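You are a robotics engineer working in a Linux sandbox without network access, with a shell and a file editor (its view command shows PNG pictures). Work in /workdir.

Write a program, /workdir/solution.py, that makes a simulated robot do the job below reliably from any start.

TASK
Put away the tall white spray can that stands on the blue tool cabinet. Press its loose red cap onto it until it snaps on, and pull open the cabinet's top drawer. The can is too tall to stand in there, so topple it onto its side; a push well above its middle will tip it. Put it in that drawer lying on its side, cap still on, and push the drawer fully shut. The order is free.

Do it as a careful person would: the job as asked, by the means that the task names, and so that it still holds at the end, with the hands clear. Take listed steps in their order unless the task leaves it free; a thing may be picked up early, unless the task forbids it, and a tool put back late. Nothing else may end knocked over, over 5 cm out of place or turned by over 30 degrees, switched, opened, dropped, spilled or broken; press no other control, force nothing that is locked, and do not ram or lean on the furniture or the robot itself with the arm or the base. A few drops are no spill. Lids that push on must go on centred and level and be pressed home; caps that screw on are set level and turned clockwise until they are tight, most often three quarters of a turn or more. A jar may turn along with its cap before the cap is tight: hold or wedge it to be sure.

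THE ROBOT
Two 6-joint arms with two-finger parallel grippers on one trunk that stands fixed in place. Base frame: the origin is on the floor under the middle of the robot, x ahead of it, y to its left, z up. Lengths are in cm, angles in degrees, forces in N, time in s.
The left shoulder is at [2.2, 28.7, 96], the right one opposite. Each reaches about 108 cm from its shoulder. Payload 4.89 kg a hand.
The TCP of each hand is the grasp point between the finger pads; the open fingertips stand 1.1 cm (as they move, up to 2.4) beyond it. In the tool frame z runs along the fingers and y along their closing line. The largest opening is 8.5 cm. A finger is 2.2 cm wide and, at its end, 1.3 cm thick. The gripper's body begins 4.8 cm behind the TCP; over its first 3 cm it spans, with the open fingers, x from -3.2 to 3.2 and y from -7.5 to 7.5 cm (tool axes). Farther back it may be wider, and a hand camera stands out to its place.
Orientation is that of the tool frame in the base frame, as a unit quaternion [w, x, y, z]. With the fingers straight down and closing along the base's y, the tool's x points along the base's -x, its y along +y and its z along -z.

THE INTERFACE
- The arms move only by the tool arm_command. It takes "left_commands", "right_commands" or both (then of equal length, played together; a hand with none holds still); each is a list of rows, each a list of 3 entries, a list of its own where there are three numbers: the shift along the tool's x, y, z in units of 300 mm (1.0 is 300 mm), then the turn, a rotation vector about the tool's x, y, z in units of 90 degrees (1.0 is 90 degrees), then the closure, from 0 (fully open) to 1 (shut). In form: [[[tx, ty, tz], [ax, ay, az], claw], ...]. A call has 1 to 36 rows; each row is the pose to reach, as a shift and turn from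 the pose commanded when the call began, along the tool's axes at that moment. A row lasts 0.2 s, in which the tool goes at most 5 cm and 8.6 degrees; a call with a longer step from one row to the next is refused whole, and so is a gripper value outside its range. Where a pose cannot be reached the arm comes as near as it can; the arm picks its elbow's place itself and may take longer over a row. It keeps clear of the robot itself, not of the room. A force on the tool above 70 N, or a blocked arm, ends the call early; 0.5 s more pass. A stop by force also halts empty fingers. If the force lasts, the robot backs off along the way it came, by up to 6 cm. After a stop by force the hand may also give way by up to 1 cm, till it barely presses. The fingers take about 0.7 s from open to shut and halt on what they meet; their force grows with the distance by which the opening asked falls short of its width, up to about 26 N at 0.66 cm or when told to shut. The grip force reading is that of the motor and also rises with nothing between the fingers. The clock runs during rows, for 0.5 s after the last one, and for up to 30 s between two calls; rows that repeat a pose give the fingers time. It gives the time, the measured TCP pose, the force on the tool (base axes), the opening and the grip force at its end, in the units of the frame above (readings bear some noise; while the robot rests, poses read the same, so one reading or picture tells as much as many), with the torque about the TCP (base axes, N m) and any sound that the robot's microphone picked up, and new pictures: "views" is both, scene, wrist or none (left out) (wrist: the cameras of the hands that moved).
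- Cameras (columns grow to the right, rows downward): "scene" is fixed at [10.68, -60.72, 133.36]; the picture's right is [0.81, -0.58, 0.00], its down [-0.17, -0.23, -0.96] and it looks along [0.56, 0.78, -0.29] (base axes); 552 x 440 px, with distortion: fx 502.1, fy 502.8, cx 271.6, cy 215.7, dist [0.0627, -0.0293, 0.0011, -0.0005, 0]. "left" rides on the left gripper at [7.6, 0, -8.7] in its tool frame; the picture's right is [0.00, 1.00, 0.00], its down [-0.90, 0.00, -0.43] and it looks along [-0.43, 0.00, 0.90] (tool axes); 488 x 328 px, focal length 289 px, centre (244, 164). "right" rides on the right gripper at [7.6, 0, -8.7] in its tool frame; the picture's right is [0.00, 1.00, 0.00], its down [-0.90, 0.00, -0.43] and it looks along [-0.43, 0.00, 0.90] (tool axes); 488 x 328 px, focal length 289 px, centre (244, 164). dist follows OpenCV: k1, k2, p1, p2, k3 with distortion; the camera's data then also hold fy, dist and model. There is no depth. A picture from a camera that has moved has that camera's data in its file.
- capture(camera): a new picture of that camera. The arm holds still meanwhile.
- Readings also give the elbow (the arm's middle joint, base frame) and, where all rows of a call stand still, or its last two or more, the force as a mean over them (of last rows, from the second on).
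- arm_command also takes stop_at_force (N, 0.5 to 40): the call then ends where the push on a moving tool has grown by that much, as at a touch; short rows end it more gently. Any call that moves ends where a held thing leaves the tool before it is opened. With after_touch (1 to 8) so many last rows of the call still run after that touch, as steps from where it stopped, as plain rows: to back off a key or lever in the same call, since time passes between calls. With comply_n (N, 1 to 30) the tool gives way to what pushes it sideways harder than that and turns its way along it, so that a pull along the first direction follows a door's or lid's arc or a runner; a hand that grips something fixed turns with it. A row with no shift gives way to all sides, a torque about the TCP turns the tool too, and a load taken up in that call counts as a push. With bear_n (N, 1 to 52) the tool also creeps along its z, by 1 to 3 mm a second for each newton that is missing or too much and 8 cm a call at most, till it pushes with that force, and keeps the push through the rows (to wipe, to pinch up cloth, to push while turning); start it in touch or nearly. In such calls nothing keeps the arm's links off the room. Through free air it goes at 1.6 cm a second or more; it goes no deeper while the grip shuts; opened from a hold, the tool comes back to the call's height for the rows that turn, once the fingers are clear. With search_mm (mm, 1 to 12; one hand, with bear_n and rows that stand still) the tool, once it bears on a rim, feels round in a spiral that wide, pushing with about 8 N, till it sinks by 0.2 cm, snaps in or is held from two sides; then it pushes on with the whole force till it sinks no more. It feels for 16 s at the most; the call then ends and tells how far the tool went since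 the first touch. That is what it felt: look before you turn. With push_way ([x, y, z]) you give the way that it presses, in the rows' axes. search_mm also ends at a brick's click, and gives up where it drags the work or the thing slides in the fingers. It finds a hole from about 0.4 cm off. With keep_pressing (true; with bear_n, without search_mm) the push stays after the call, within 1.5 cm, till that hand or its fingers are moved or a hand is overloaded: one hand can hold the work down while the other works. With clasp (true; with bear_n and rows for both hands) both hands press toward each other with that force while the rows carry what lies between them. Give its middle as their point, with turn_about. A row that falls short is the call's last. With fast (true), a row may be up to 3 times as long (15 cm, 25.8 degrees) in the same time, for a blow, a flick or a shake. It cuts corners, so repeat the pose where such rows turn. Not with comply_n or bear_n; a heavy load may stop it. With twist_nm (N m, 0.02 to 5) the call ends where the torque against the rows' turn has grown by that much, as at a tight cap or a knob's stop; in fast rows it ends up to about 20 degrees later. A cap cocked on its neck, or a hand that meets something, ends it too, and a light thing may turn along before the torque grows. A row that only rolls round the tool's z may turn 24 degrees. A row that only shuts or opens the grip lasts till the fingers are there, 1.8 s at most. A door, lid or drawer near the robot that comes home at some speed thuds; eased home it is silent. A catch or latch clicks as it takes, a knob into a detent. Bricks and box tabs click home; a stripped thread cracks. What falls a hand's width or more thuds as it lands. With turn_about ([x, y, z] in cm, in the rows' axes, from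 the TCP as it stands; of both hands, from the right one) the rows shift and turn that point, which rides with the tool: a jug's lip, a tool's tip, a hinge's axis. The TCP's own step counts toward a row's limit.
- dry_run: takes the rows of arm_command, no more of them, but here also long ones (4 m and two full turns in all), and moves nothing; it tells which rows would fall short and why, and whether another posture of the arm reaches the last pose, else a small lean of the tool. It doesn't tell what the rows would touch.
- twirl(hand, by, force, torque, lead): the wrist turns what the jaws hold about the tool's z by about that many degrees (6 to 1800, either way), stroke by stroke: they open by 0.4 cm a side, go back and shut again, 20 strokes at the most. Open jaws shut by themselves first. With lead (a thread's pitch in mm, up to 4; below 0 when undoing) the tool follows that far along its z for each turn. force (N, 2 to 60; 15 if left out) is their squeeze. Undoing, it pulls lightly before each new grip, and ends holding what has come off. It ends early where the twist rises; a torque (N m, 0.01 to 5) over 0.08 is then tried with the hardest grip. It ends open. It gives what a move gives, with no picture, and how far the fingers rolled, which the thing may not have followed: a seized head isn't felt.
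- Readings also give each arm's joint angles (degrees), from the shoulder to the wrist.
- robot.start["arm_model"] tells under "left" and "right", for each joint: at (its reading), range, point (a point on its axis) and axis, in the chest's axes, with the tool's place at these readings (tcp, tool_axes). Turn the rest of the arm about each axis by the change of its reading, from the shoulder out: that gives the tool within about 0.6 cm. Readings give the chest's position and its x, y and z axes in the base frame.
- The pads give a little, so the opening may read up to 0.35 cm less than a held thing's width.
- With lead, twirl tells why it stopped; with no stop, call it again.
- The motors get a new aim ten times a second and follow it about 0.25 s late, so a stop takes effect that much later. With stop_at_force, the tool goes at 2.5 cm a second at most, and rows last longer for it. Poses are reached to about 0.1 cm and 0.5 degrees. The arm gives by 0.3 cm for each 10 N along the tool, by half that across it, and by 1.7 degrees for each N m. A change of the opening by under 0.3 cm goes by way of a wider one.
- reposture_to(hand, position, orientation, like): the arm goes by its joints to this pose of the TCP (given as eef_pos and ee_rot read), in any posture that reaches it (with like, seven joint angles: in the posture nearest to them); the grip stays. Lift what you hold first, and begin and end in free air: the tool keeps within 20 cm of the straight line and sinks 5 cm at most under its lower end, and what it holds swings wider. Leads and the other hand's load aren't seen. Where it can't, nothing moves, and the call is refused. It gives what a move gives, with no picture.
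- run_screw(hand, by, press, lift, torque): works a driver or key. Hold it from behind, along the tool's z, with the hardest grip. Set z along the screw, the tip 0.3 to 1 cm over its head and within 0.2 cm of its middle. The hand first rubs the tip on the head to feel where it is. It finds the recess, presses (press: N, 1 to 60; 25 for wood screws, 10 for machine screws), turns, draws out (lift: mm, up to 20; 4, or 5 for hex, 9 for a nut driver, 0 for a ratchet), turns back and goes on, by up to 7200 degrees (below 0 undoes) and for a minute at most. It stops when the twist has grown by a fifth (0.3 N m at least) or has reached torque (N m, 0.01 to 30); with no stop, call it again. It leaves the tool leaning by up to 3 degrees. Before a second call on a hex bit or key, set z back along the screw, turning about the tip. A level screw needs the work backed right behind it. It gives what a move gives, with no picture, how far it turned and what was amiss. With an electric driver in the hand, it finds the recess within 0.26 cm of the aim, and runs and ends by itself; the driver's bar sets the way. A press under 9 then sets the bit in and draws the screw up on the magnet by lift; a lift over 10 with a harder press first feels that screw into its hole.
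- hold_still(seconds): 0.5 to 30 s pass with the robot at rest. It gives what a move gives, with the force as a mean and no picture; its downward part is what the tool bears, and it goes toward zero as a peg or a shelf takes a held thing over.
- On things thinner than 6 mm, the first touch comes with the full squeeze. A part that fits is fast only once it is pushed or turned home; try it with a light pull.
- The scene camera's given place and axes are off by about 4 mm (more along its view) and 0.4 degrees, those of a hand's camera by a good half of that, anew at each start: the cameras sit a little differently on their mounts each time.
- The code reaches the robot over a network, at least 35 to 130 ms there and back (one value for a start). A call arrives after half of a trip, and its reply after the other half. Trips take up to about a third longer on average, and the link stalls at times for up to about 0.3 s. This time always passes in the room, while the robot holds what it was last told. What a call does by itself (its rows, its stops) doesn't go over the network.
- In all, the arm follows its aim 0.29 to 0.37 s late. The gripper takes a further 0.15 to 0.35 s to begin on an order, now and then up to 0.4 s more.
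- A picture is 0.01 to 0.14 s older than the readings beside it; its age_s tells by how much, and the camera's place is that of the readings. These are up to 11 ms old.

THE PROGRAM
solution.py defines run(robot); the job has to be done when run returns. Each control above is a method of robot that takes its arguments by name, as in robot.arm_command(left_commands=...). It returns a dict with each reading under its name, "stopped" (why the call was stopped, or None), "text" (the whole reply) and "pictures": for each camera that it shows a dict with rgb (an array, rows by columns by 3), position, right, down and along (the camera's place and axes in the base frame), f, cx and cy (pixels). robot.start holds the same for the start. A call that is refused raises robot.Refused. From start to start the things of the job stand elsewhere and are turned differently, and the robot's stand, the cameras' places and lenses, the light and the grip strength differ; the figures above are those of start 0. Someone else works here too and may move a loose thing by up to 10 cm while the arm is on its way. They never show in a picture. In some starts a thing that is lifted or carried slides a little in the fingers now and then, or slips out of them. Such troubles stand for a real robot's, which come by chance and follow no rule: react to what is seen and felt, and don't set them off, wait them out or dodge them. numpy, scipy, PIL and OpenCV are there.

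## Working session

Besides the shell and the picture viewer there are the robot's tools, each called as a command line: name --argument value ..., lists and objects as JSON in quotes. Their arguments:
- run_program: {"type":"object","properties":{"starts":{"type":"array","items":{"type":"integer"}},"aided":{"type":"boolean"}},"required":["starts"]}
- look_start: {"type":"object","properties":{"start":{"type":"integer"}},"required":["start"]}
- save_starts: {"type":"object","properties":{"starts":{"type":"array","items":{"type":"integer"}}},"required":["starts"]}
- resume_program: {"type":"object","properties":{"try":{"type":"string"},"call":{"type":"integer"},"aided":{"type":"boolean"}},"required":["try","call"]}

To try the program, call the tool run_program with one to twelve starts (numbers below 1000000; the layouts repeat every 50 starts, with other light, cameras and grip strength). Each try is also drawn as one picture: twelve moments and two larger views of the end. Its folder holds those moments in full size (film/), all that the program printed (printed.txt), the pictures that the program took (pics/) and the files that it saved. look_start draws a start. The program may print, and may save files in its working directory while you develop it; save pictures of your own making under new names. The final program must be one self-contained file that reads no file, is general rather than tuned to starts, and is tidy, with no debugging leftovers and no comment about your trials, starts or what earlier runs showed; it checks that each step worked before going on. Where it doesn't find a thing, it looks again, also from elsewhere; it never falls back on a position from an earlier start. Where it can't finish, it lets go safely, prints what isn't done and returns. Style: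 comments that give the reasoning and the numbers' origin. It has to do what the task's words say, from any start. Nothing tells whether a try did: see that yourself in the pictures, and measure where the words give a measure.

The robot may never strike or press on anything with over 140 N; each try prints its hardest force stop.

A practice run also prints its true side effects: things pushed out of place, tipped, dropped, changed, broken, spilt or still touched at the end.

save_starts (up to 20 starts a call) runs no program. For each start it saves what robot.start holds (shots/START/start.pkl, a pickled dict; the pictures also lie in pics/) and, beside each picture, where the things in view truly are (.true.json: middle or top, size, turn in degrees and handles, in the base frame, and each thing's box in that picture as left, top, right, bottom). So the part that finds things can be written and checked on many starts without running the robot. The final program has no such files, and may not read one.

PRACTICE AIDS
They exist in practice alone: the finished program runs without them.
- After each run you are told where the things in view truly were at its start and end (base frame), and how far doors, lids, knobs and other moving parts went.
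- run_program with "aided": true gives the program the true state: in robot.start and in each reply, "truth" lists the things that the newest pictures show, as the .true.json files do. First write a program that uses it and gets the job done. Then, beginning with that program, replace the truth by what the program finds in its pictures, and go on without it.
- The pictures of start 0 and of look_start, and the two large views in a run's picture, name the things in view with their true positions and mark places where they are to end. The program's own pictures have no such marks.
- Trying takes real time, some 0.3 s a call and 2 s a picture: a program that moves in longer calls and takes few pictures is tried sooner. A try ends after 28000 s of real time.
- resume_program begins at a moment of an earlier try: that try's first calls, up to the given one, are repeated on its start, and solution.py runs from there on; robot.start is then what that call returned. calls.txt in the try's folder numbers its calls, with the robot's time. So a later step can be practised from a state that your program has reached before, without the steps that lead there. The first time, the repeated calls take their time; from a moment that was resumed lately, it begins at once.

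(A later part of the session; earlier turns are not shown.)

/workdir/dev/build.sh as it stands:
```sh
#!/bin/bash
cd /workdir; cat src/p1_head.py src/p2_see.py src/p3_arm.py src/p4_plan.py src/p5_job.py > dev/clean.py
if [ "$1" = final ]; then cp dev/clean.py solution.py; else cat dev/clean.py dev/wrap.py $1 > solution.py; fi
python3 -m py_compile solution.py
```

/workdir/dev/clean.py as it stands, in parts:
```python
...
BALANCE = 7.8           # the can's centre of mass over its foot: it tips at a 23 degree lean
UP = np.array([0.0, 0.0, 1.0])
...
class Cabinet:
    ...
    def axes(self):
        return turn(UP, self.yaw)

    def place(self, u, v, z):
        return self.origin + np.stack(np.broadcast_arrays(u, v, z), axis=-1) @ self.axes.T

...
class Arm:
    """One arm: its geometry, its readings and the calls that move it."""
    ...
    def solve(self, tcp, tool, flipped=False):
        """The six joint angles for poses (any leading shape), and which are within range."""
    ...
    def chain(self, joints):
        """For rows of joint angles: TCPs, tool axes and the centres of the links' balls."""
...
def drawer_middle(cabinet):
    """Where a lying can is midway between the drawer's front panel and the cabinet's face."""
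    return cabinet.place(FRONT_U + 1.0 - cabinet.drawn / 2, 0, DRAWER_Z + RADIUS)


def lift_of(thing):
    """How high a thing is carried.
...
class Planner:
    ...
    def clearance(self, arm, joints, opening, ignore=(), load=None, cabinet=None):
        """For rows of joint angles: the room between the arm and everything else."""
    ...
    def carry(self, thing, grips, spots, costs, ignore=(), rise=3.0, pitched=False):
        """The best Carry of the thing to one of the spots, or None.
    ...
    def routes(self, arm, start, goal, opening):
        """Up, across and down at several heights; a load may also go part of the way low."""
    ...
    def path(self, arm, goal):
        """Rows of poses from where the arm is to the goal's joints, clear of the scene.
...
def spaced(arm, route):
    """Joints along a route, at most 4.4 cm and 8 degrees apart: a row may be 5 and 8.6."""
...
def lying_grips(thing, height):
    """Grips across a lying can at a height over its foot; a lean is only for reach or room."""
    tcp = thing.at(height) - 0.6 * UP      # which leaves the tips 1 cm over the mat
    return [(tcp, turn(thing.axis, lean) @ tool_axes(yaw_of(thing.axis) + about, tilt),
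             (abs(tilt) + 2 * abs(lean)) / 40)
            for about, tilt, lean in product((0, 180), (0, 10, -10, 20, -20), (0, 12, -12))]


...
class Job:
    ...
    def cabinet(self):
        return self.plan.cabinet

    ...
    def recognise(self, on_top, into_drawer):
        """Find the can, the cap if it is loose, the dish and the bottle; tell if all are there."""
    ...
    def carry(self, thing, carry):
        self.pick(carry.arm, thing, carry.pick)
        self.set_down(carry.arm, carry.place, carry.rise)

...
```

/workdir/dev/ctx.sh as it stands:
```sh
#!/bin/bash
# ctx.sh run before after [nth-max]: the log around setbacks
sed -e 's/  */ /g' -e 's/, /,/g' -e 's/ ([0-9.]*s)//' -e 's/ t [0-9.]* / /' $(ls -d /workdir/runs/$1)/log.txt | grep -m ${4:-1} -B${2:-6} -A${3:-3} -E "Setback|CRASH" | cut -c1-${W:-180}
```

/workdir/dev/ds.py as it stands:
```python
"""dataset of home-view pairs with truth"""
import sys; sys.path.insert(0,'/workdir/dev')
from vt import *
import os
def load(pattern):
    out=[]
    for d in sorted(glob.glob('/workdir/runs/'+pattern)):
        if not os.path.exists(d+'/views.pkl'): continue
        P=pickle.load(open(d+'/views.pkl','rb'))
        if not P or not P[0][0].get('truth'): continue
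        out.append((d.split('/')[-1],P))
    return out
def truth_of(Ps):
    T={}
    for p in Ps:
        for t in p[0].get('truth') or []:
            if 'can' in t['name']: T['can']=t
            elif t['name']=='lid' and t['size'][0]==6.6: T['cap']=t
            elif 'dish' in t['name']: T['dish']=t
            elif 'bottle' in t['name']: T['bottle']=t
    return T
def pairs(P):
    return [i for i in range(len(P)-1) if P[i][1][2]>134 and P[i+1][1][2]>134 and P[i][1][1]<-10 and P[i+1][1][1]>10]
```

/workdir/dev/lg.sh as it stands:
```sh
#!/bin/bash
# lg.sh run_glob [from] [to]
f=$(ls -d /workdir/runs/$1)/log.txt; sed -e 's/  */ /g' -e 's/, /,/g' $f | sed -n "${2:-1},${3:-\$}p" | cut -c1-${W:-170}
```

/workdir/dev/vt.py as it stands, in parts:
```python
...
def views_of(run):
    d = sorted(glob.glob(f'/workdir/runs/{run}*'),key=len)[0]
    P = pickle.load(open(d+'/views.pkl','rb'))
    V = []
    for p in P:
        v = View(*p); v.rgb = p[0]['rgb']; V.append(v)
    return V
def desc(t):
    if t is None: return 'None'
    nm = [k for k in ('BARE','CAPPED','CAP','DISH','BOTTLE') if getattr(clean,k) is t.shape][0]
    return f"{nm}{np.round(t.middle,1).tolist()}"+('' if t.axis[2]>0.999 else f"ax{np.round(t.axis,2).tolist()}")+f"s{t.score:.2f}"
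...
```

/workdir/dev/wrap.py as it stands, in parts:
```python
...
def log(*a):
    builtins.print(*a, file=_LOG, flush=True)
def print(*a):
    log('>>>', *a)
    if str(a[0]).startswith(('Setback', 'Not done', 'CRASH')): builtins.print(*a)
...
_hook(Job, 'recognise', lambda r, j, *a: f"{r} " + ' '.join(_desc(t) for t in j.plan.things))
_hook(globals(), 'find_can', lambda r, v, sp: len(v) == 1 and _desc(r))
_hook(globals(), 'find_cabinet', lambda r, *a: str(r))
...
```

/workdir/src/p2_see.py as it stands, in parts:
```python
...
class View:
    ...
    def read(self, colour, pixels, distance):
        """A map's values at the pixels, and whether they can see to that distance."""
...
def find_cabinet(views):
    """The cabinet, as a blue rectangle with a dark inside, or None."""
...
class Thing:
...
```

run_program --starts '[16,22,6,23,25,27,29,30,31,32,33,34]' --aided true

```text
start 16: the program ran to its end; ended at 3 s after 6 calls; force stops 0; side effects: none; picture: runs/027_start16/film.png
truly, at the start (base frame, cm): penetrating oil can middle [61.0, 5.9, 104.1], turned -72.0 degrees; top tool cabinet drawer middle [66.5, 2.0, 87.2], slid to 0.0 (shut 0.0, open 37.5)
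truly, at the end (base frame, cm): penetrating oil can middle [61.0, 5.9, 104.1], turned -72.0 degrees; top tool cabinet drawer middle [66.5, 2.0, 87.2], slid to 0.0 (shut 0.0, open 37.5)
truly, parts that move: top tool cabinet drawer slides from 0 (shut) to 375 (open) mm: 0 at the start, 0 to 0 on the way, 0 at the end
CRASH 702, in g
    t0 = time.process_time(); r = f(*a, **k); m = fmt(r, *a)
                                                  ~~~^^^^^^^
TypeError: <lambda>() takes 3 positional arguments but 4 were given

start 22: the program ran to its end; ended at 3 s after 6 calls; force stops 0; side effects: none; picture: runs/027_start22/film.png
truly, at the start (base frame, cm): penetrating oil can middle [72.8, 14.1, 104.1], turned 153.0 degrees; top tool cabinet drawer middle [71.5, 7.0, 87.2], slid to 0.0 (shut 0.0, open 37.5); lid middle [83.8, 28.0, 117.5], turned -78.0 degrees; motor oil bottle middle [83.8, 28.0, 107.1], turned -78.0 degrees; lid middle [73.4, -1.0, 98.3], turned 90.0 degrees
truly, at the end (base frame, cm): penetrating oil can middle [72.8, 14.1, 104.1], turned 153.0 degrees; top tool cabinet drawer middle [71.5, 7.0, 87.2], slid to 0.0 (shut 0.0, open 37.5); lid middle [83.8, 28.0, 117.5], turned -78.0 degrees
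truly, parts that move: top tool cabinet drawer slides from 0 (shut) to 375 (open) mm: 0 at the start, 0 to 0 on the way, 0 at the end
CRASH 702, in g
    t0 = time.process_time(); r = f(*a, **k); m = fmt(r, *a)
                                                  ~~~^^^^^^^
TypeError: <lambda>() takes 3 positional arguments but 4 were given

start 6: the program ran to its end; ended at 3 s after 6 calls; force stops 0; side effects: none; picture: runs/027_start6/film.png
truly, at the start (base frame, cm): penetrating oil can middle [88.6, 9.6, 104.1], turned 94.0 degrees; top tool cabinet drawer middle [66.5, 2.0, 87.2], slid to 0.0 (shut 0.0, open 37.5); lid middle [75.3, -6.0, 98.3], turned 90.0 degrees; steel parts dish middle [85.7, -18.0, 98.1], turned -90.0 degrees
truly, at the end (base frame, cm): penetrating oil can middle [88.6, 9.6, 104.1], turned 94.0 degrees; top tool cabinet drawer middle [66.5, 2.0, 87.2], slid to 0.0 (shut 0.0, open 37.5); lid middle [85.7, 23.0, 117.5], turned -78.0 degrees
truly, parts that move: top tool cabinet drawer slides from 0 (shut) to 375 (open) mm: 0 at the start, 0 to 0 on the way, 0 at the end
CRASH 702, in g
    t0 = time.process_time(); r = f(*a, **k); m = fmt(r, *a)
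                                                  ~~~^^^^^^^
TypeError: <lambda>() takes 3 positional arguments but 4 were given

start 23: the program ran to its end; ended at 3 s after 6 calls; force stops 0; side effects: none; picture: runs/027_start23/film.png
truly, at the start (base frame, cm): penetrating oil can middle [78.7, 10.6, 104.1], turned -170.0 degrees; top tool cabinet drawer middle [66.5, 2.0, 87.2], slid to 0.0 (shut 0.0, open 37.5); lid middle [75.6, -6.0, 98.3], turned 90.0 degrees
truly, at the end (base frame, cm): penetrating oil can middle [78.7, 10.6, 104.1], turned -170.0 degrees; top tool cabinet drawer middle [66.5, 2.0, 87.2], slid to 0.0 (shut 0.0, open 37.5); lid middle [86.0, 23.0, 117.5], turned -78.0 degrees
truly, parts that move: top tool cabinet drawer slides from 0 (shut) to 375 (open) mm: 0 at the start, 0 to 0 on the way, 0 at the end
CRASH 702, in g
    t0 = time.process_time(); r = f(*a, **k); m = fmt(r, *a)
                                                  ~~~^^^^^^^
TypeError: <lambda>() takes 3 positional arguments but 4 were given

start 25: the program ran to its end; ended at 4 s after 6 calls; force stops 0; side effects: none; picture: runs/027_start25/film.png
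truly, at the start (base frame, cm): penetrating oil can middle [83.2, -7.8, 104.1], turned -100.0 degrees; top tool cabinet drawer middle [71.5, 2.0, 87.2], slid to 0.0 (shut 0.0, open 37.5); lid middle [65.0, -12.0, 98.3], turned 90.0 degrees; lid middle [75.4, 17.0, 117.5], turned -78.0 degrees
truly, at the end (base frame, cm): penetrating oil can middle [83.2, -7.8, 104.1], turned -100.0 degrees; top tool cabinet drawer middle [71.5, 2.0, 87.2], slid to 0.0 (shut 0.0, open 37.5); lid middle [75.4, 17.0, 117.5], turned -78.0 degrees; lid middle [65.0, -12.0, 98.3], turned 90.0 degrees; motor oil bottle middle [75.4, 17.0, 107.1], turned -78.0 degrees
truly, parts that move: top tool cabinet drawer slides from 0 (shut) to 375 (open) mm: 0 at the start, 0 to 0 on the way, 0 at the end
CRASH 702, in g
    t0 = time.process_time(); r = f(*a, **k); m = fmt(r, *a)
                                                  ~~~^^^^^^^
TypeError: <lambda>() takes 3 positional arguments but 4 were given

start 27: the program ran to its end; ended at 3 s after 6 calls; force stops 0; side effects: none; picture: runs/027_start27/film.png
truly, at the start (base frame, cm): penetrating oil can middle [80.7, 3.9, 104.1], turned -37.0 degrees; top tool cabinet drawer middle [71.5, 2.0, 87.2], slid to 0.0 (shut 0.0, open 37.5); lid middle [68.5, -6.0, 98.3], turned 90.0 degrees; steel parts dish middle [78.9, -18.0, 98.1], turned -90.0 degrees
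truly, at the end (base frame, cm): penetrating oil can middle [80.7, 3.9, 104.1], turned -37.0 degrees; top tool cabinet drawer middle [71.5, 2.0, 87.2], slid to 0.0 (shut 0.0, open 37.5); lid middle [78.9, 23.0, 117.5], turned -78.0 degrees; lid middle [68.5, -6.0, 98.3], turned 90.0 degrees
truly, parts that move: top tool cabinet drawer slides from 0 (shut) to 375 (open) mm: 0 at the start, 0 to 0 on the way, 0 at the end
CRASH 702, in g
    t0 = time.process_time(); r = f(*a, **k); m = fmt(r, *a)
                                                  ~~~^^^^^^^
TypeError: <lambda>() takes 3 positional arguments but 4 were given

start 29: the program ran to its end; ended at 3 s after 6 calls; force stops 0; side effects: none; picture: runs/027_start29/film.png
truly, at the start (base frame, cm): penetrating oil can middle [82.5, -8.7, 104.1], turned 73.0 degrees; top tool cabinet drawer middle [66.5, 2.0, 87.2], slid to 0.0 (shut 0.0, open 37.5); lid middle [70.4, 15.1, 117.5], turned -78.0 degrees; motor oil bottle middle [70.4, 15.1, 107.1], turned -78.0 degrees; lid middle [60.0, -13.9, 98.3], turned 90.0 degrees
truly, at the end (base frame, cm): penetrating oil can middle [82.5, -8.7, 104.1], turned 73.0 degrees; top tool cabinet drawer middle [66.5, 2.0, 87.2], slid to 0.0 (shut 0.0, open 37.5); lid middle [70.4, 15.1, 117.5], turned -78.0 degrees; motor oil bottle middle [70.4, 15.1, 107.1], turned -78.0 degrees; lid middle [60.0, -13.9, 98.3], turned 90.0 degrees
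truly, parts that move: top tool cabinet drawer slides from 0 (shut) to 375 (open) mm: 0 at the start, 0 to 0 on the way, 0 at the end
CRASH 702, in g
    t0 = time.process_time(); r = f(*a, **k); m = fmt(r, *a)
                                                  ~~~^^^^^^^
TypeError: <lambda>() takes 3 positional arguments but 4 were given

start 30: the program ran to its end; ended at 4 s after 6 calls; force stops 0; side effects: none; picture: runs/027_start30/film.png
truly, at the start (base frame, cm): penetrating oil can middle [72.0, 6.6, 104.1], turned -131.0 degrees; top tool cabinet drawer middle [66.5, 2.0, 87.2], slid to 0.0 (shut 0.0, open 37.5); lid middle [70.4, 19.6, 117.5], turned -78.0 degrees; motor oil bottle middle [70.4, 19.6, 107.1], turned -78.0 degrees; lid middle [60.0, -9.4, 98.3], turned 90.0 degrees
truly, at the end (base frame, cm): penetrating oil can middle [72.0, 6.6, 104.1], turned -131.0 degrees; top tool cabinet drawer middle [66.5, 2.0, 87.2], slid to 0.0 (shut 0.0, open 37.5); lid middle [70.4, 19.6, 117.5], turned -78.0 degrees; motor oil bottle middle [70.4, 19.6, 107.1], turned -78.0 degrees; lid middle [60.0, -9.4, 98.3], turned 90.0 degrees
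truly, parts that move: top tool cabinet drawer slides from 0 (shut) to 375 (open) mm: 0 at the start, 0 to 0 on the way, 0 at the end
CRASH 702, in g
    t0 = time.process_time(); r = f(*a, **k); m = fmt(r, *a)
                                                  ~~~^^^^^^^
TypeError: <lambda>() takes 3 positional arguments but 4 were given

start 31: the program ran to its end; ended at 3 s after 6 calls; force stops 0; side effects: none; picture: runs/027_start31/film.png
truly, at the start (base frame, cm): penetrating oil can middle [53.3, 6.2, 104.1], turned 103.0 degrees; top tool cabinet drawer middle [61.5, -3.0, 87.2], slid to 0.0 (shut 0.0, open 37.5); lid middle [74.6, 18.0, 117.5], turned -78.0 degrees; lid middle [64.2, -11.0, 98.3], turned 90.0 degrees; motor oil bottle middle [74.6, 18.0, 107.1], turned -78.0 degrees; steel parts dish middle [74.6, -23.0, 98.1], turned -90.0 degrees
truly, at the end (base frame, cm): penetrating oil can middle [53.3, 6.2, 104.1], turned 103.0 degrees; top tool cabinet drawer middle [61.5, -3.0, 87.2], slid to 0.0 (shut 0.0, open 37.5); lid middle [74.6, 18.0, 117.5], turned -78.0 degrees; lid middle [64.2, -11.0, 98.3], turned 90.0 degrees; motor oil bottle middle [74.6, 18.0, 107.1], turned -78.0 degrees
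truly, parts that move: top tool cabinet drawer slides from 0 (shut) to 375 (open) mm: 0 at the start, 0 to 0 on the way, 0 at the end
CRASH 702, in g
    t0 = time.process_time(); r = f(*a, **k); m = fmt(r, *a)
                                                  ~~~^^^^^^^
TypeError: <lambda>() takes 3 positional arguments but 4 were given

start 32: the program ran to its end; ended at 3 s after 6 calls; force stops 0; side effects: none; picture: runs/027_start32/film.png
truly, at the start (base frame, cm): penetrating oil can middle [72.8, 0.8, 104.1], turned 4.0 degrees; top tool cabinet drawer middle [71.5, 7.0, 87.2], slid to 0.0 (shut 0.0, open 37.5); lid middle [65.0, -7.9, 98.3], turned 90.0 degrees; lid middle [75.4, 21.1, 117.5], turned -78.0 degrees
truly, at the end (base frame, cm): penetrating oil can middle [72.8, 0.8, 104.1], turned 4.0 degrees; top tool cabinet drawer middle [71.5, 7.0, 87.2], slid to 0.0 (shut 0.0, open 37.5); lid middle [75.4, 21.1, 117.5], turned -78.0 degrees; motor oil bottle middle [75.4, 21.1, 107.1], turned -78.0 degrees; lid middle [65.0, -7.9, 98.3], turned 90.0 degrees
truly, parts that move: top tool cabinet drawer slides from 0 (shut) to 375 (open) mm: 0 at the start, 0 to 0 on the way, 0 at the end
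CRASH 702, in g
    t0 = time.process_time(); r = f(*a, **k); m = fmt(r, *a)
                                                  ~~~^^^^^^^
TypeError: <lambda>() takes 3 positional arguments but 4 were given

start 33: the program ran to its end; ended at 3 s after 6 calls; force stops 0; side effects: none; picture: runs/027_start33/film.png
truly, at the start (base frame, cm): penetrating oil can middle [63.1, 11.8, 104.1], turned -39.0 degrees; top tool cabinet drawer middle [66.5, -3.0, 87.2], slid to 0.0 (shut 0.0, open 37.5)
truly, at the end (base frame, cm): penetrating oil can middle [63.1, 11.8, 104.1], turned -39.0 degrees; top tool cabinet drawer middle [66.5, -3.0, 87.2], slid to 0.0 (shut 0.0, open 37.5)
truly, parts that move: top tool cabinet drawer slides from 0 (shut) to 375 (open) mm: 0 at the start, 0 to 0 on the way, 0 at the end
CRASH 702, in g
    t0 = time.process_time(); r = f(*a, **k); m = fmt(r, *a)
                                                  ~~~^^^^^^^
TypeError: <lambda>() takes 3 positional arguments but 4 were given

start 34: the program ran to its end; ended at 3 s after 6 calls; force stops 0; side effects: none; picture: runs/027_start34/film.png
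truly, at the start (base frame, cm): penetrating oil can middle [72.4, -10.1, 104.1], turned -32.0 degrees; top tool cabinet drawer middle [66.5, 2.0, 87.2], slid to 0.0 (shut 0.0, open 37.5); lid middle [70.4, 15.2, 117.5], turned -78.0 degrees; motor oil bottle middle [70.4, 15.2, 107.1], turned -78.0 degrees; lid middle [60.0, -13.8, 98.3], turned 90.0 degrees
truly, at the end (base frame, cm): penetrating oil can middle [72.4, -10.1, 104.1], turned -32.0 degrees; top tool cabinet drawer middle [66.5, 2.0, 87.2], slid to 0.0 (shut 0.0, open 37.5); lid middle [70.4, 15.2, 117.5], turned -78.0 degrees; motor oil bottle middle [70.4, 15.2, 107.1], turned -78.0 degrees; lid middle [60.0, -13.8, 98.3], turned 90.0 degrees
truly, parts that move: top tool cabinet drawer slides from 0 (shut) to 375 (open) mm: 0 at the start, 0 to 0 on the way, 0 at the end
CRASH 702, in g
    t0 = time.process_time(); r = f(*a, **k); m = fmt(r, *a)
                                                  ~~~^^^^^^^
TypeError: <lambda>() takes 3 positional arguments but 4 were given
```

```bash
cd /workdir; sed -i "s/lambda r, v, sp: len(v)/lambda r, v, *a: len(v)/" dev/wrap.py; rm -rf runs/027_*/pics; dev/build.sh
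```

```text
(no output)
```

run_program --starts '[16]' --aided true

```text
start 16: the program ran to its end; ended at 213 s after 98 calls; force stops 0; side effects: none; picture: runs/028_start16/film.png
truly, at the start (base frame, cm): penetrating oil can middle [61.0, 5.9, 104.1], turned -72.0 degrees; top tool cabinet drawer middle [66.5, 2.0, 87.2], slid to 0.0 (shut 0.0, open 37.5)
truly, at the end (base frame, cm): penetrating oil can middle [67.3, 3.2, 88.5], turned 178.0 degrees; top tool cabinet drawer middle [66.5, 2.0, 87.2], slid to -0.0 (shut 0.0, open 37.5)
truly, parts that move: top tool cabinet drawer slides from 0 (shut) to 375 (open) mm: 0 at the start, 0 to 258.7 on the way, -0 at the end; second tool cabinet drawer slides from 0 (shut) to 375 (open) mm: 0 at the start, 0 to 0 on the way, 0 at the end; third tool cabinet drawer slides from 0 (shut) to 375 (open) mm: 0 at the start, 0 to 0 on the way, 0 at the end; fourth tool cabinet drawer slides from 0 (shut) to 375 (open) mm: 0 at the start, 0 to 0 on the way, 0 at the end
```

```bash
cd /workdir; dev/lg.sh 028_start16 | sed -n '30,62p;85,110p' | grep -v capture | cut -c1-130
```

```text
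32 r1 [74.8,-6.1,107.6] w0.0 
33 r3 [77.8,-6.0,104.7] w0.0 
34 r10 [77.9,-6.0,103.1] w0.0 TOUCH 3 
35 r2 [77.9,-6.0,106.2] w0.0 
36 r1 [75.1,-6.0,107.8] w0.0 
37 r1 [75.1,-5.9,107.8] 
38 r9 [77.4,-6.1,99.0] 6 
39 r1 [77.5,-6.0,99.0] w6.6 
40 r2 [77.4,-6.1,101.5] w6.6 lid[77.6,-6.1,100.7]t0
 path 9 rows,top 121.7 
42 r9 [61.0,6.2,116.7] w6.6 6 lid[61.2,6.2,115.9]t0
 fit_held CAP[61.0,6.2,116.0]s0.00 -> CAP[61.5,6.2,115.4]s0.87 
 find_again BARE[61.1,6.2,104.1]s0.82 -> BARE[61.1,6.0,104.1]s0.83 
44 r1 [60.7,6.0,117.2] w6.6 lid[60.8,6.0,116.4]t0
45 r21 [60.7,5.9,112.2] w6.6 TOUCH 4 lid[60.8,5.9,111.4]t0
46 r1 [60.7,5.9,112.2] 
47 r4 [58.4,5.9,120.8] 
49 r6 [59.2,4.8,120.1] 
 find_again CAPPED[61.1,6.0,104.8]s0.00 -> CAPPED[60.8,6.0,104.8]s0.86 
51 r1 [59.1,4.8,120.0] w0.0 
52 r3 [61.2,6.2,118.2] w0.0 
53 r14 [61.2,6.2,116.1] w0.0 TOUCH 22 ['heard: snap'] 
54 r3 [61.2,6.2,120.1] w0.0 
>>> The cap is snapped on.
56 r12 [38.2,-30.0,137.0] 
 recognise True CAPPED[61.0,6.2,104.8]s0.86 DISH[87.8,-17.9,98.1]s0.72 BOTTLE[88.3,23.6,107.3]s0.80 
 push 3.3 right [ 0.93969262 -0.34202014 0. ] 
60 r15 [55.1,8.2,119.1] 
81 r1 [41.4,3.2,87.9] can[40.8,3.2,88.5]t90 lid[40.6,-4.0,88.5]t90
82 r4 [41.4,3.2,96.8] 
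84 r12 [40.6,2.3,124.0] 
 measure_drawer 25.700000000000024 vs 25.91 
 find_can CAPPED[40.6,2.5,88.5]ax[-0.03,-1.0,0.0]s0.93 
>>> The can lies in the drawer with its cap on.
87 r9 [37.8,-30.0,136.9] 
89 r11 [19.4,-9.7,101.5] w0.0 
90 r8 [19.5,-9.7,93.5] w0.0 6 
91 r31 [48.5,-9.8,93.7] w0.0 TOUCH 12 ['heard: click'] can[67.3,3.2,88.5]t90 dr-0.0 lid[67.1,-4.0,88.5]t90
92 r2 [44.6,-9.8,93.6] w0.0 
93 r2 [44.5,-9.8,101.6] w0.0 
95 r7 [53.4,2.2,123.9] 
 measure_drawer 1.3322676295501878e-15 vs 0.07 
>>> The drawer is shut.
98 r10 [37.8,-30.0,136.9] 
>>> The can is put away.
```

run_program --starts '[22,6,23,25,27,29,30,31,32,33,34,36]' --aided true

```text
start 22: the program ran to its end; ended at 203 s after 98 calls; force stops 0; side effects: none; picture: runs/029_start22/film.png
truly, at the start (base frame, cm): penetrating oil can middle [72.8, 14.1, 104.1], turned 153.0 degrees; top tool cabinet drawer middle [71.5, 7.0, 87.2], slid to 0.0 (shut 0.0, open 37.5); lid middle [83.8, 28.0, 117.5], turned -78.0 degrees; motor oil bottle middle [83.8, 28.0, 107.1], turned -78.0 degrees; lid middle [73.4, -1.0, 98.3], turned 90.0 degrees
truly, at the end (base frame, cm): penetrating oil can middle [73.1, 7.8, 88.5], turned 179.0 degrees; top tool cabinet drawer middle [71.5, 7.0, 87.2], slid to -0.0 (shut 0.0, open 37.5)
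truly, parts that move: top tool cabinet drawer slides from 0 (shut) to 375 (open) mm: 0 at the start, 0 to 259.5 on the way, -0 at the end; second tool cabinet drawer slides from 0 (shut) to 375 (open) mm: 0 at the start, 0 to 0 on the way, 0 at the end; third tool cabinet drawer slides from 0 (shut) to 375 (open) mm: 0 at the start, 0 to 0 on the way, 0 at the end; fourth tool cabinet drawer slides from 0 (shut) to 375 (open) mm: 0 at the start, 0 to 0 on the way, 0 at the end

start 6: the program ran to its end; ended at 269 s after 134 calls; force stops 0; side effects: none; picture: runs/029_start6/film.png
truly, at the start (base frame, cm): penetrating oil can middle [88.6, 9.6, 104.1], turned 94.0 degrees; top tool cabinet drawer middle [66.5, 2.0, 87.2], slid to 0.0 (shut 0.0, open 37.5); lid middle [75.3, -6.0, 98.3], turned 90.0 degrees; steel parts dish middle [85.7, -18.0, 98.1], turned -90.0 degrees
truly, at the end (base frame, cm): penetrating oil can middle [68.5, 2.5, 88.5], turned 177.0 degrees; top tool cabinet drawer middle [66.5, 2.0, 87.2], slid to -0.0 (shut 0.0, open 37.5)
truly, parts that move: top tool cabinet drawer slides from 0 (shut) to 375 (open) mm: 0 at the start, 0 to 257 on the way, -0 at the end; second tool cabinet drawer slides from 0 (shut) to 375 (open) mm: 0 at the start, 0 to 0 on the way, 0 at the end; third tool cabinet drawer slides from 0 (shut) to 375 (open) mm: 0 at the start, 0 to 0 on the way, 0 at the end; fourth tool cabinet drawer slides from 0 (shut) to 375 (open) mm: 0 at the start, 0 to 0 on the way, 0 at the end
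Setback: the load has slipped out of the fingers

start 23: the program ran to its end; ended at 243 s after 116 calls; force stops 0; side effects: none; picture: runs/029_start23/film.png
truly, at the start (base frame, cm): penetrating oil can middle [78.7, 10.6, 104.1], turned -170.0 degrees; top tool cabinet drawer middle [66.5, 2.0, 87.2], slid to 0.0 (shut 0.0, open 37.5); lid middle [75.6, -6.0, 98.3], turned 90.0 degrees
truly, at the end (base frame, cm): top tool cabinet drawer middle [66.5, 2.0, 87.2], slid to -0.0 (shut 0.0, open 37.5)
truly, parts that move: top tool cabinet drawer slides from 0 (shut) to 375 (open) mm: 0 at the start, 0 to 259.1 on the way, -0 at the end; second tool cabinet drawer slides from 0 (shut) to 375 (open) mm: 0 at the start, 0 to 0 on the way, 0 at the end; third tool cabinet drawer slides from 0 (shut) to 375 (open) mm: 0 at the start, 0 to 0 on the way, 0 at the end; fourth tool cabinet drawer slides from 0 (shut) to 375 (open) mm: 0 at the start, 0 to 0 on the way, 0 at the end

start 25: the program ran to its end; ended at 254 s after 117 calls; force stops 0; side effects: none; picture: runs/029_start25/film.png
truly, at the start (base frame, cm): penetrating oil can middle [83.2, -7.8, 104.1], turned -100.0 degrees; top tool cabinet drawer middle [71.5, 2.0, 87.2], slid to 0.0 (shut 0.0, open 37.5); lid middle [65.0, -12.0, 98.3], turned 90.0 degrees; lid middle [75.4, 17.0, 117.5], turned -78.0 degrees
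truly, at the end (base frame, cm): penetrating oil can middle [72.1, 0.9, 88.5], turned -2.0 degrees; top tool cabinet drawer middle [71.5, 2.0, 87.2], slid to -0.0 (shut 0.0, open 37.5); lid middle [75.4, 17.0, 117.5], turned -78.0 degrees
truly, parts that move: top tool cabinet drawer slides from 0 (shut) to 375 (open) mm: 0 at the start, 0 to 258.3 on the way, -0 at the end; second tool cabinet drawer slides from 0 (shut) to 375 (open) mm: 0 at the start, 0 to 0 on the way, 0 at the end; third tool cabinet drawer slides from 0 (shut) to 375 (open) mm: 0 at the start, 0 to 0 on the way, 0 at the end; fourth tool cabinet drawer slides from 0 (shut) to 375 (open) mm: 0 at the start, 0 to 0 on the way, 0 at the end

start 27: the program ran to its end; ended at 243 s after 117 calls; force stops 0; side effects: none; picture: runs/029_start27/film.png
truly, at the start (base frame, cm): penetrating oil can middle [80.7, 3.9, 104.1], turned -37.0 degrees; top tool cabinet drawer middle [71.5, 2.0, 87.2], slid to 0.0 (shut 0.0, open 37.5); lid middle [68.5, -6.0, 98.3], turned 90.0 degrees; steel parts dish middle [78.9, -18.0, 98.1], turned -90.0 degrees
truly, at the end (base frame, cm): top tool cabinet drawer middle [71.5, 2.0, 87.2], slid to -0.0 (shut 0.0, open 37.5)
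truly, parts that move: top tool cabinet drawer slides from 0 (shut) to 375 (open) mm: 0 at the start, 0 to 257.5 on the way, -0 at the end; second tool cabinet drawer slides from 0 (shut) to 375 (open) mm: 0 at the start, 0 to 0 on the way, 0 at the end; third tool cabinet drawer slides from 0 (shut) to 375 (open) mm: 0 at the start, 0 to 0 on the way, 0 at the end; fourth tool cabinet drawer slides from 0 (shut) to 375 (open) mm: 0 at the start, 0 to 0 on the way, 0 at the end

start 29: the program ran to its end; ended at 253 s after 115 calls; force stops 0; side effects: none; picture: runs/029_start29/film.png
truly, at the start (base frame, cm): penetrating oil can middle [82.5, -8.7, 104.1], turned 73.0 degrees; top tool cabinet drawer middle [66.5, 2.0, 87.2], slid to 0.0 (shut 0.0, open 37.5); lid middle [70.4, 15.1, 117.5], turned -78.0 degrees; motor oil bottle middle [70.4, 15.1, 107.1], turned -78.0 degrees; lid middle [60.0, -13.9, 98.3], turned 90.0 degrees
truly, at the end (base frame, cm): penetrating oil can middle [68.3, 0.3, 88.5], turned -180.0 degrees; top tool cabinet drawer middle [66.5, 2.0, 87.2], slid to -0.0 (shut 0.0, open 37.5); lid middle [70.4, 15.1, 117.5], turned -78.0 degrees
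truly, parts that move: top tool cabinet drawer slides from 0 (shut) to 375 (open) mm: 0 at the start, 0 to 258.4 on the way, -0 at the end; second tool cabinet drawer slides from 0 (shut) to 375 (open) mm: 0 at the start, 0 to 0 on the way, 0 at the end; third tool cabinet drawer slides from 0 (shut) to 375 (open) mm: 0 at the start, 0 to 0 on the way, 0 at the end; fourth tool cabinet drawer slides from 0 (shut) to 375 (open) mm: 0 at the start, 0 to 0 on the way, 0 at the end

start 30: the program ran to its end; ended at 247 s after 115 calls; force stops 0; side effects: none; picture: runs/029_start30/film.png
truly, at the start (base frame, cm): penetrating oil can middle [72.0, 6.6, 104.1], turned -131.0 degrees; top tool cabinet drawer middle [66.5, 2.0, 87.2], slid to 0.0 (shut 0.0, open 37.5); lid middle [70.4, 19.6, 117.5], turned -78.0 degrees; motor oil bottle middle [70.4, 19.6, 107.1], turned -78.0 degrees; lid middle [60.0, -9.4, 98.3], turned 90.0 degrees
truly, at the end (base frame, cm): penetrating oil can middle [67.9, 2.5, 88.5], turned 174.0 degrees; top tool cabinet drawer middle [66.5, 2.0, 87.2], slid to -0.0 (shut 0.0, open 37.5); lid middle [70.4, 19.6, 117.5], turned -78.0 degrees
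truly, parts that move: top tool cabinet drawer slides from 0 (shut) to 375 (open) mm: 0 at the start, 0 to 258.2 on the way, -0 at the end; second tool cabinet drawer slides from 0 (shut) to 375 (open) mm: 0 at the start, 0 to 0 on the way, 0 at the end; third tool cabinet drawer slides from 0 (shut) to 375 (open) mm: 0 at the start, 0 to 0 on the way, 0 at the end; fourth tool cabinet drawer slides from 0 (shut) to 375 (open) mm: 0 at the start, 0 to 0 on the way, 0 at the end

start 31: the program ran to its end; ended at 207 s after 100 calls; force stops 0; side effects: none; picture: runs/029_start31/film.png
truly, at the start (base frame, cm): penetrating oil can middle [53.3, 6.2, 104.1], turned 103.0 degrees; top tool cabinet drawer middle [61.5, -3.0, 87.2], slid to 0.0 (shut 0.0, open 37.5); lid middle [74.6, 18.0, 117.5], turned -78.0 degrees; lid middle [64.2, -11.0, 98.3], turned 90.0 degrees; motor oil bottle middle [74.6, 18.0, 107.1], turned -78.0 degrees; steel parts dish middle [74.6, -23.0, 98.1], turned -90.0 degrees
truly, at the end (base frame, cm): penetrating oil can middle [63.7, 0.1, 88.5], turned -2.0 degrees; top tool cabinet drawer middle [61.5, -3.0, 87.2], slid to -0.0 (shut 0.0, open 37.5); lid middle [74.6, 18.0, 117.5], turned -78.0 degrees
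truly, parts that move: top tool cabinet drawer slides from 0 (shut) to 375 (open) mm: 0 at the start, 0 to 259.3 on the way, -0 at the end; second tool cabinet drawer slides from 0 (shut) to 375 (open) mm: 0 at the start, 0 to 0 on the way, 0 at the end; third tool cabinet drawer slides from 0 (shut) to 375 (open) mm: 0 at the start, 0 to 0 on the way, 0 at the end; fourth tool cabinet drawer slides from 0 (shut) to 375 (open) mm: 0 at the start, 0 to 0 on the way, 0 at the end
Setback: the load has slipped out of the fingers

start 32: the program ran to its end; ended at 217 s after 100 calls; force stops 0; side effects: none; picture: runs/029_start32/film.png
truly, at the start (base frame, cm): penetrating oil can middle [72.8, 0.8, 104.1], turned 4.0 degrees; top tool cabinet drawer middle [71.5, 7.0, 87.2], slid to 0.0 (shut 0.0, open 37.5); lid middle [65.0, -7.9, 98.3], turned 90.0 degrees; lid middle [75.4, 21.1, 117.5], turned -78.0 degrees
truly, at the end (base frame, cm): penetrating oil can middle [73.5, 5.4, 88.5], turned -5.0 degrees; top tool cabinet drawer middle [71.5, 7.0, 87.2], slid to -0.0 (shut 0.0, open 37.5); lid middle [75.4, 21.1, 117.5], turned -78.0 degrees
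truly, parts that move: top tool cabinet drawer slides from 0 (shut) to 375 (open) mm: 0 at the start, 0 to 258.1 on the way, -0 at the end; second tool cabinet drawer slides from 0 (shut) to 375 (open) mm: 0 at the start, 0 to 0 on the way, 0 at the end; third tool cabinet drawer slides from 0 (shut) to 375 (open) mm: 0 at the start, 0 to 0 on the way, 0 at the end; fourth tool cabinet drawer slides from 0 (shut) to 375 (open) mm: 0 at the start, 0 to 0 on the way, 0 at the end

start 33: the program ran to its end; ended at 213 s after 98 calls; force stops 0; side effects: none; picture: runs/029_start33/film.png
truly, at the start (base frame, cm): penetrating oil can middle [63.1, 11.8, 104.1], turned -39.0 degrees; top tool cabinet drawer middle [66.5, -3.0, 87.2], slid to 0.0 (shut 0.0, open 37.5)
truly, at the end (base frame, cm): top tool cabinet drawer middle [66.5, -3.0, 87.2], slid to -0.0 (shut 0.0, open 37.5)
truly, parts that move: top tool cabinet drawer slides from 0 (shut) to 375 (open) mm: 0 at the start, 0 to 258.1 on the way, -0 at the end; second tool cabinet drawer slides from 0 (shut) to 375 (open) mm: 0 at the start, 0 to 0 on the way, 0 at the end; third tool cabinet drawer slides from 0 (shut) to 375 (open) mm: 0 at the start, 0 to 0 on the way, 0 at the end; fourth tool cabinet drawer slides from 0 (shut) to 375 (open) mm: 0 at the start, 0 to 0 on the way, 0 at the end

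start 34: the program ran to its end; ended at 218 s after 99 calls; force stops 0; side effects: none; picture: runs/029_start34/film.png
truly, at the start (base frame, cm): penetrating oil can middle [72.4, -10.1, 104.1], turned -32.0 degrees; top tool cabinet drawer middle [66.5, 2.0, 87.2], slid to 0.0 (shut 0.0, open 37.5); lid middle [70.4, 15.2, 117.5], turned -78.0 degrees; motor oil bottle middle [70.4, 15.2, 107.1], turned -78.0 degrees; lid middle [60.0, -13.8, 98.3], turned 90.0 degrees
truly, at the end (base frame, cm): penetrating oil can middle [67.9, 1.1, 88.5], turned -5.0 degrees; top tool cabinet drawer middle [66.5, 2.0, 87.2], slid to -0.0 (shut 0.0, open 37.5); lid middle [70.4, 15.2, 117.5], turned -78.0 degrees
truly, parts that move: top tool cabinet drawer slides from 0 (shut) to 375 (open) mm: 0 at the start, 0 to 259.4 on the way, -0 at the end; second tool cabinet drawer slides from 0 (shut) to 375 (open) mm: 0 at the start, 0 to 0 on the way, 0 at the end; third tool cabinet drawer slides from 0 (shut) to 375 (open) mm: 0 at the start, 0 to 0 on the way, 0 at the end; fourth tool cabinet drawer slides from 0 (shut) to 375 (open) mm: 0 at the start, 0 to 0 on the way, 0 at the end

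start 36: the program ran to its end; ended at 245 s after 119 calls; force stops 0; side effects: none; picture: runs/029_start36/film.png
truly, at the start (base frame, cm): penetrating oil can middle [66.3, -5.1, 104.1], turned -169.0 degrees; top tool cabinet drawer middle [61.5, 7.0, 87.2], slid to 0.0 (shut 0.0, open 37.5); lid middle [55.0, -8.7, 98.3], turned 90.0 degrees; steel parts dish middle [65.4, -20.7, 98.1], turned -90.0 degrees; lid middle [65.4, 20.3, 117.5], turned -78.0 degrees; motor oil bottle middle [65.4, 20.3, 107.1], turned -78.0 degrees
truly, at the end (base frame, cm): top tool cabinet drawer middle [61.5, 7.0, 87.2], slid to -0.0 (shut 0.0, open 37.5); lid middle [65.4, 20.3, 117.5], turned -78.0 degrees; motor oil bottle middle [65.4, 20.3, 107.1], turned -78.0 degrees
truly, parts that move: top tool cabinet drawer slides from 0 (shut) to 375 (open) mm: 0 at the start, 0 to 258.2 on the way, -0 at the end; second tool cabinet drawer slides from 0 (shut) to 375 (open) mm: 0 at the start, 0 to 0 on the way, 0 at the end; third tool cabinet drawer slides from 0 (shut) to 375 (open) mm: 0 at the start, 0 to 0 on the way, 0 at the end; fourth tool cabinet drawer slides from 0 (shut) to 375 (open) mm: 0 at the start, 0 to 0 on the way, 0 at the end
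Setback: the load has slipped out of the fingers
Setback: the load has slipped out of the fingers
```

```bash
cd /workdir; cat > dev/chk.py <<'E'
import sys,glob,re,numpy as np
for d in sorted(glob.glob('/workdir/runs/'+sys.argv[1])):
    s=open(d+'/log.txt').read()
    def last(k):
        m=[x for x in re.findall(k+r'\[([-\d., ]+)\]t(\d+)',s) if float(x[0].split(',')[2])<117 or k!='lid']
        return (np.array(eval(m[-1][0])),int(m[-1][1])) if m else (np.full(3,np.nan),-1)
    c,l=last('can'),last('lid')
    snd=''.join(w[0] for h in re.findall(r"heard: ([a-z, ]+)",s) for w in h.replace(',',' ').split())
    F=[np.linalg.norm(eval(x)) for x in re.findall(r' F(\[[-\d., ]+\])',s)]
    by=re.findall(r'(?:ish|tle)\[[-\d., ]+\]t\d+',s)
    msgs=''.join({'The cap is snapped':'C','The can is pushed':'T','is moved':'m','is turned':'u','is rolled':'r','lies in':'L','is shut':'S','is open':'O','Setback':'!','Not done':'X'}[m] for m in re.findall('The cap is snapped|The can is pushed|is moved|is turned|is rolled|lies in|is shut|is open|Setback|Not done',s))
    print(d.split('_')[-1][5:],msgs,snd,f'gap {np.linalg.norm(c[0]-l[0]):.1f} t{c[1]} z{c[0][2]} F{max(F+[0]):.0f}',by[-1:] or '','False'*s.count('recognise False') and f"miss{s.count('recognise False')}")
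E
python3 dev/chk.py '029*'; dev/ctx.sh 029_start31 3 2; dev/ctx.sh 029_start36 2 1 2;  dev/ctx.sh 029_start6 2 1
```

```text
22 OCTLS sc gap 7.3 t90 z88.5 F9  
23 OCmTLS sc gap 7.1 t90 z88.5 F7  
25 OCmTLS sc gap 7.2 t90 z88.5 F6  
27 OCmTLS stc gap 7.3 t90 z88.5 F7  
29 OCmTLS stc gap 7.2 t90 z88.5 F6  
30 OCmTLS sc gap 7.1 t90 z88.5 F0  
31 OCT!S stttc gap 7.2 t90 z88.5 F7  miss1
32 OCTLS stc gap 7.2 t90 z88.5 F0  
33 OCTLS stc gap 7.2 t90 z88.5 F0  
34 OCTLS sc gap 7.1 t90 z88.5 F0  
36 OCT!!S stc gap 7.2 t90 z88.5 F10  miss1
6 OCmT!LS sc gap 7.2 t90 z88.5 F9  miss1
76 r4 [62.1,3.8,103.6] w6.5 can[61.2,4.0,104.3]t90 lid[68.1,1.9,104.3]t90
 path 10 rows,top 104.3 
78 r10 [36.2,-2.2,103.6] w5.8 6 ['heard: thud,thud'] can[36.9,0.1,88.5]t90 lid[36.6,-7.1,88.5]t90
>>> Setback: the load has slipped out of the fingers
79 r1 [36.2,-2.2,103.6] 
80 r3 [36.2,-2.3,108.6] 
 path 15 rows,top 123.9 
81 r15 [73.1,-2.7,108.8] w5.9 TOUCH 6 ['stopped in row 2 (right hand): the held thing left the tool; the commanded pose is now the measured one'] can[73.6,-3.2,99.3]t90 lid[80.4,-0
>>> Setback: the load has slipped out of the fingers
82 r1 [73.1,-2.7,108.8] 
--
 path 11 rows,top 106.3 
97 r11 [36.3,5.9,105.3] w6.0 TOUCH 6 ['heard: thud','stopped in row 11 (right hand): the held thing left the tool; the commanded pose is now the measured one'] can[45.7,6.8,88.5]t9
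>>> Setback: the load has slipped out of the fingers
98 r1 [36.3,6.0,105.4] can[49.1,6.5,88.5]t90 lid[49.6,13.7,88.5]t90
 path 7 rows,top 104.2 
97 l7 [62.1,2.0,104.2] w5.9 TOUCH 6 ['stopped in row 3 (left hand): the held thing left the tool; the commanded pose is now the measured one'] can[63.0,2.0,99.3]t90 lid[60.7,-4.8,9
>>> Setback: the load has slipped out of the fingers
98 l1 [62.1,2.0,104.2] 
```

```bash
cd /workdir; ls shots | head -3; cat > dev/off.py <<'E'
import sys; sys.path.insert(0,'/workdir/dev')
from ds import *
class FakeRobot:
    class Refused(Exception): pass
    start=pickle.load(open('/workdir/shots/0/start.pkl','rb'))
Arm.can_follow=lambda s,rows: True
def job_at(run,i,drawn=25.8):
    V=views_of(run); job=Job(FakeRobot()); job.plan.cabinet=find_cabinet(V[:2]); job.cabinet.drawn=drawn
    P=pickle.load(open(sorted(glob.glob(f'/workdir/runs/{run}*'),key=len)[0]+'/views.pkl','rb'))
    job.recognise(V[i:i+2],[])
    for arm,p in zip(job.arms,P[i:i+2]): arm.aim=(p[1],p[2]); arm.home=arm.joints
    return job
def hold(job,thing,c):
    arm=c.arm; tcp,tool=c.pick
    arm.load=Thing(thing.shape,(thing.foot-tcp)@tool,thing.axis@tool); arm.aim=(tcp+lift_of(thing)*UP,tool); job.plan.things.remove(thing)
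    return arm.solve(c.place[0]+c.rise*UP,c.place[1])[0]
E
dev/lg.sh 029_start36 | grep -B14 "top 123.9" | grep -E "capture|recog|carry"; cat > /tmp/a.py <<'E'
from off import *
np.set_printoptions(precision=1,suppress=True,linewidth=200)
job=job_at('029_start36',14); print([desc(t) for t in job.plan.things]); can=job.can; cab=job.cabinet
across = np.array([0, -6, 6, -12, 12]); spots = drawer_middle(cab) + across[:, None] * cab.axes[:, 1]
c=job.plan.carry(can,lying_grips(can,BALANCE),spots,abs(across) / 40 + np.linalg.norm(spots - can.middle, axis=1) / 40,rise=15.8)
goal=hold(job,can,c); arm=c.arm; print(arm.hand,arm.joints,goal)
for k,r in enumerate(job.plan.routes(arm,arm.joints,goal,6.6)):
    if k in (0,4,7,10,13,16): j=spaced(arm,r); print(k,job.plan.clearance(arm,j,6.6,load=arm.load),arm.chain(j)[0][:,2].max())
j=spaced(arm,[arm.joints,goal]); print(arm.chain(j)[0].T)
E
PYTHONPATH=dev python3 /tmp/a.py
```

```text
0
1
10
70 capture right v11 
71 capture left v12 
 recognise True CAPPED[74.6,-1.9,99.3]ax[0.94,0.34,0.0]s0.69 DISH[65.3,-20.7,98.1]s0.70 BOTTLE[65.1,20.5,107.3]s0.92 
 carry 1.1 right pick [73.7 -2.3 98.7] z[ 0. 0. -1.] place [36.6 6.2 87.9] z[ 0. 0. -1.] 
75 capture right v13 Traceback (most recent call last):
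  File "/tmp/a.py", line 1, in <module>
    from off import *
  File "/workdir/dev/off.py", line 2, in <module>
    from ds import *
  File "/workdir/dev/ds.py", line 3, in <module>
    from vt import *
  File "/workdir/dev/vt.py", line 3, in <module>
    from clean import *
  File "/workdir/dev/clean.py", line 15, in <module>
    import cv2
ModuleNotFoundError: No module named 'cv2'
```

```bash
cd /workdir; sed -i "s/029_start36',14/029_start36',11/; 1i import sys; sys.path.insert(0,'/workdir/dev')" /tmp/a.py; python3 /tmp/a.py
```

```text
['CAPPED[74.6, -1.9, 99.3]ax[0.94, 0.34, 0.0]s0.69', 'DISH[65.3, -20.7, 98.1]s0.70', 'BOTTLE[65.1, 20.5, 107.3]s0.92']
right [20.6 41.4 48.5 89.9 90.   0.4] [ 44.   10.2  94.4 104.6  90.  -51.2]
0 [ 7.6  6.3  2.8  0.4  0.3  2.5  6.3 10.  13.1 15. ] 105.06914668772812
4 [ 7.4  8.1  6.3  2.8  0.4  0.2  2.5  6.2 10.6 14.4 14.4 15. ] 107.15372306229011
7 [ 7.7  9.3  8.4  6.6  2.8  0.3  0.2  2.4  6.2 10.6 13.9 13.9 14.2 15. ] 110.29739478474815
10 [ 8.1 10.1 11.9  9.4  6.7  3.   0.7  0.6  2.6  6.2 10.5 13.8 13.5 13.7 14.  15. ] 114.56267897786374
13 [ 8.1 10.4 12.8 14.1 12.1  8.7  6.2  4.6  4.6  6.4  9.  12.4 14.4 13.7 13.2 13.4 13.8 15. ] 119.22304866196187
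16 [ 8.4 11.2 13.8 14.8 14.2 13.9 12.6 10.5  9.2  9.3 10.8 13.  13.4 12.8 12.2 13.  12.8 12.9 13.5 15. ] 125.05195455084188
[[ 70.4  66.9  63.3  59.6  55.8  52.   48.1  44.3  40.4  36.6]
 [ -0.2   1.6   3.1   4.4   5.3   6.1   6.5   6.7   6.6   6.2]
 [104.2 104.6 104.8 105.  105.1 105.  104.9 104.6 104.2 103.7]]
```

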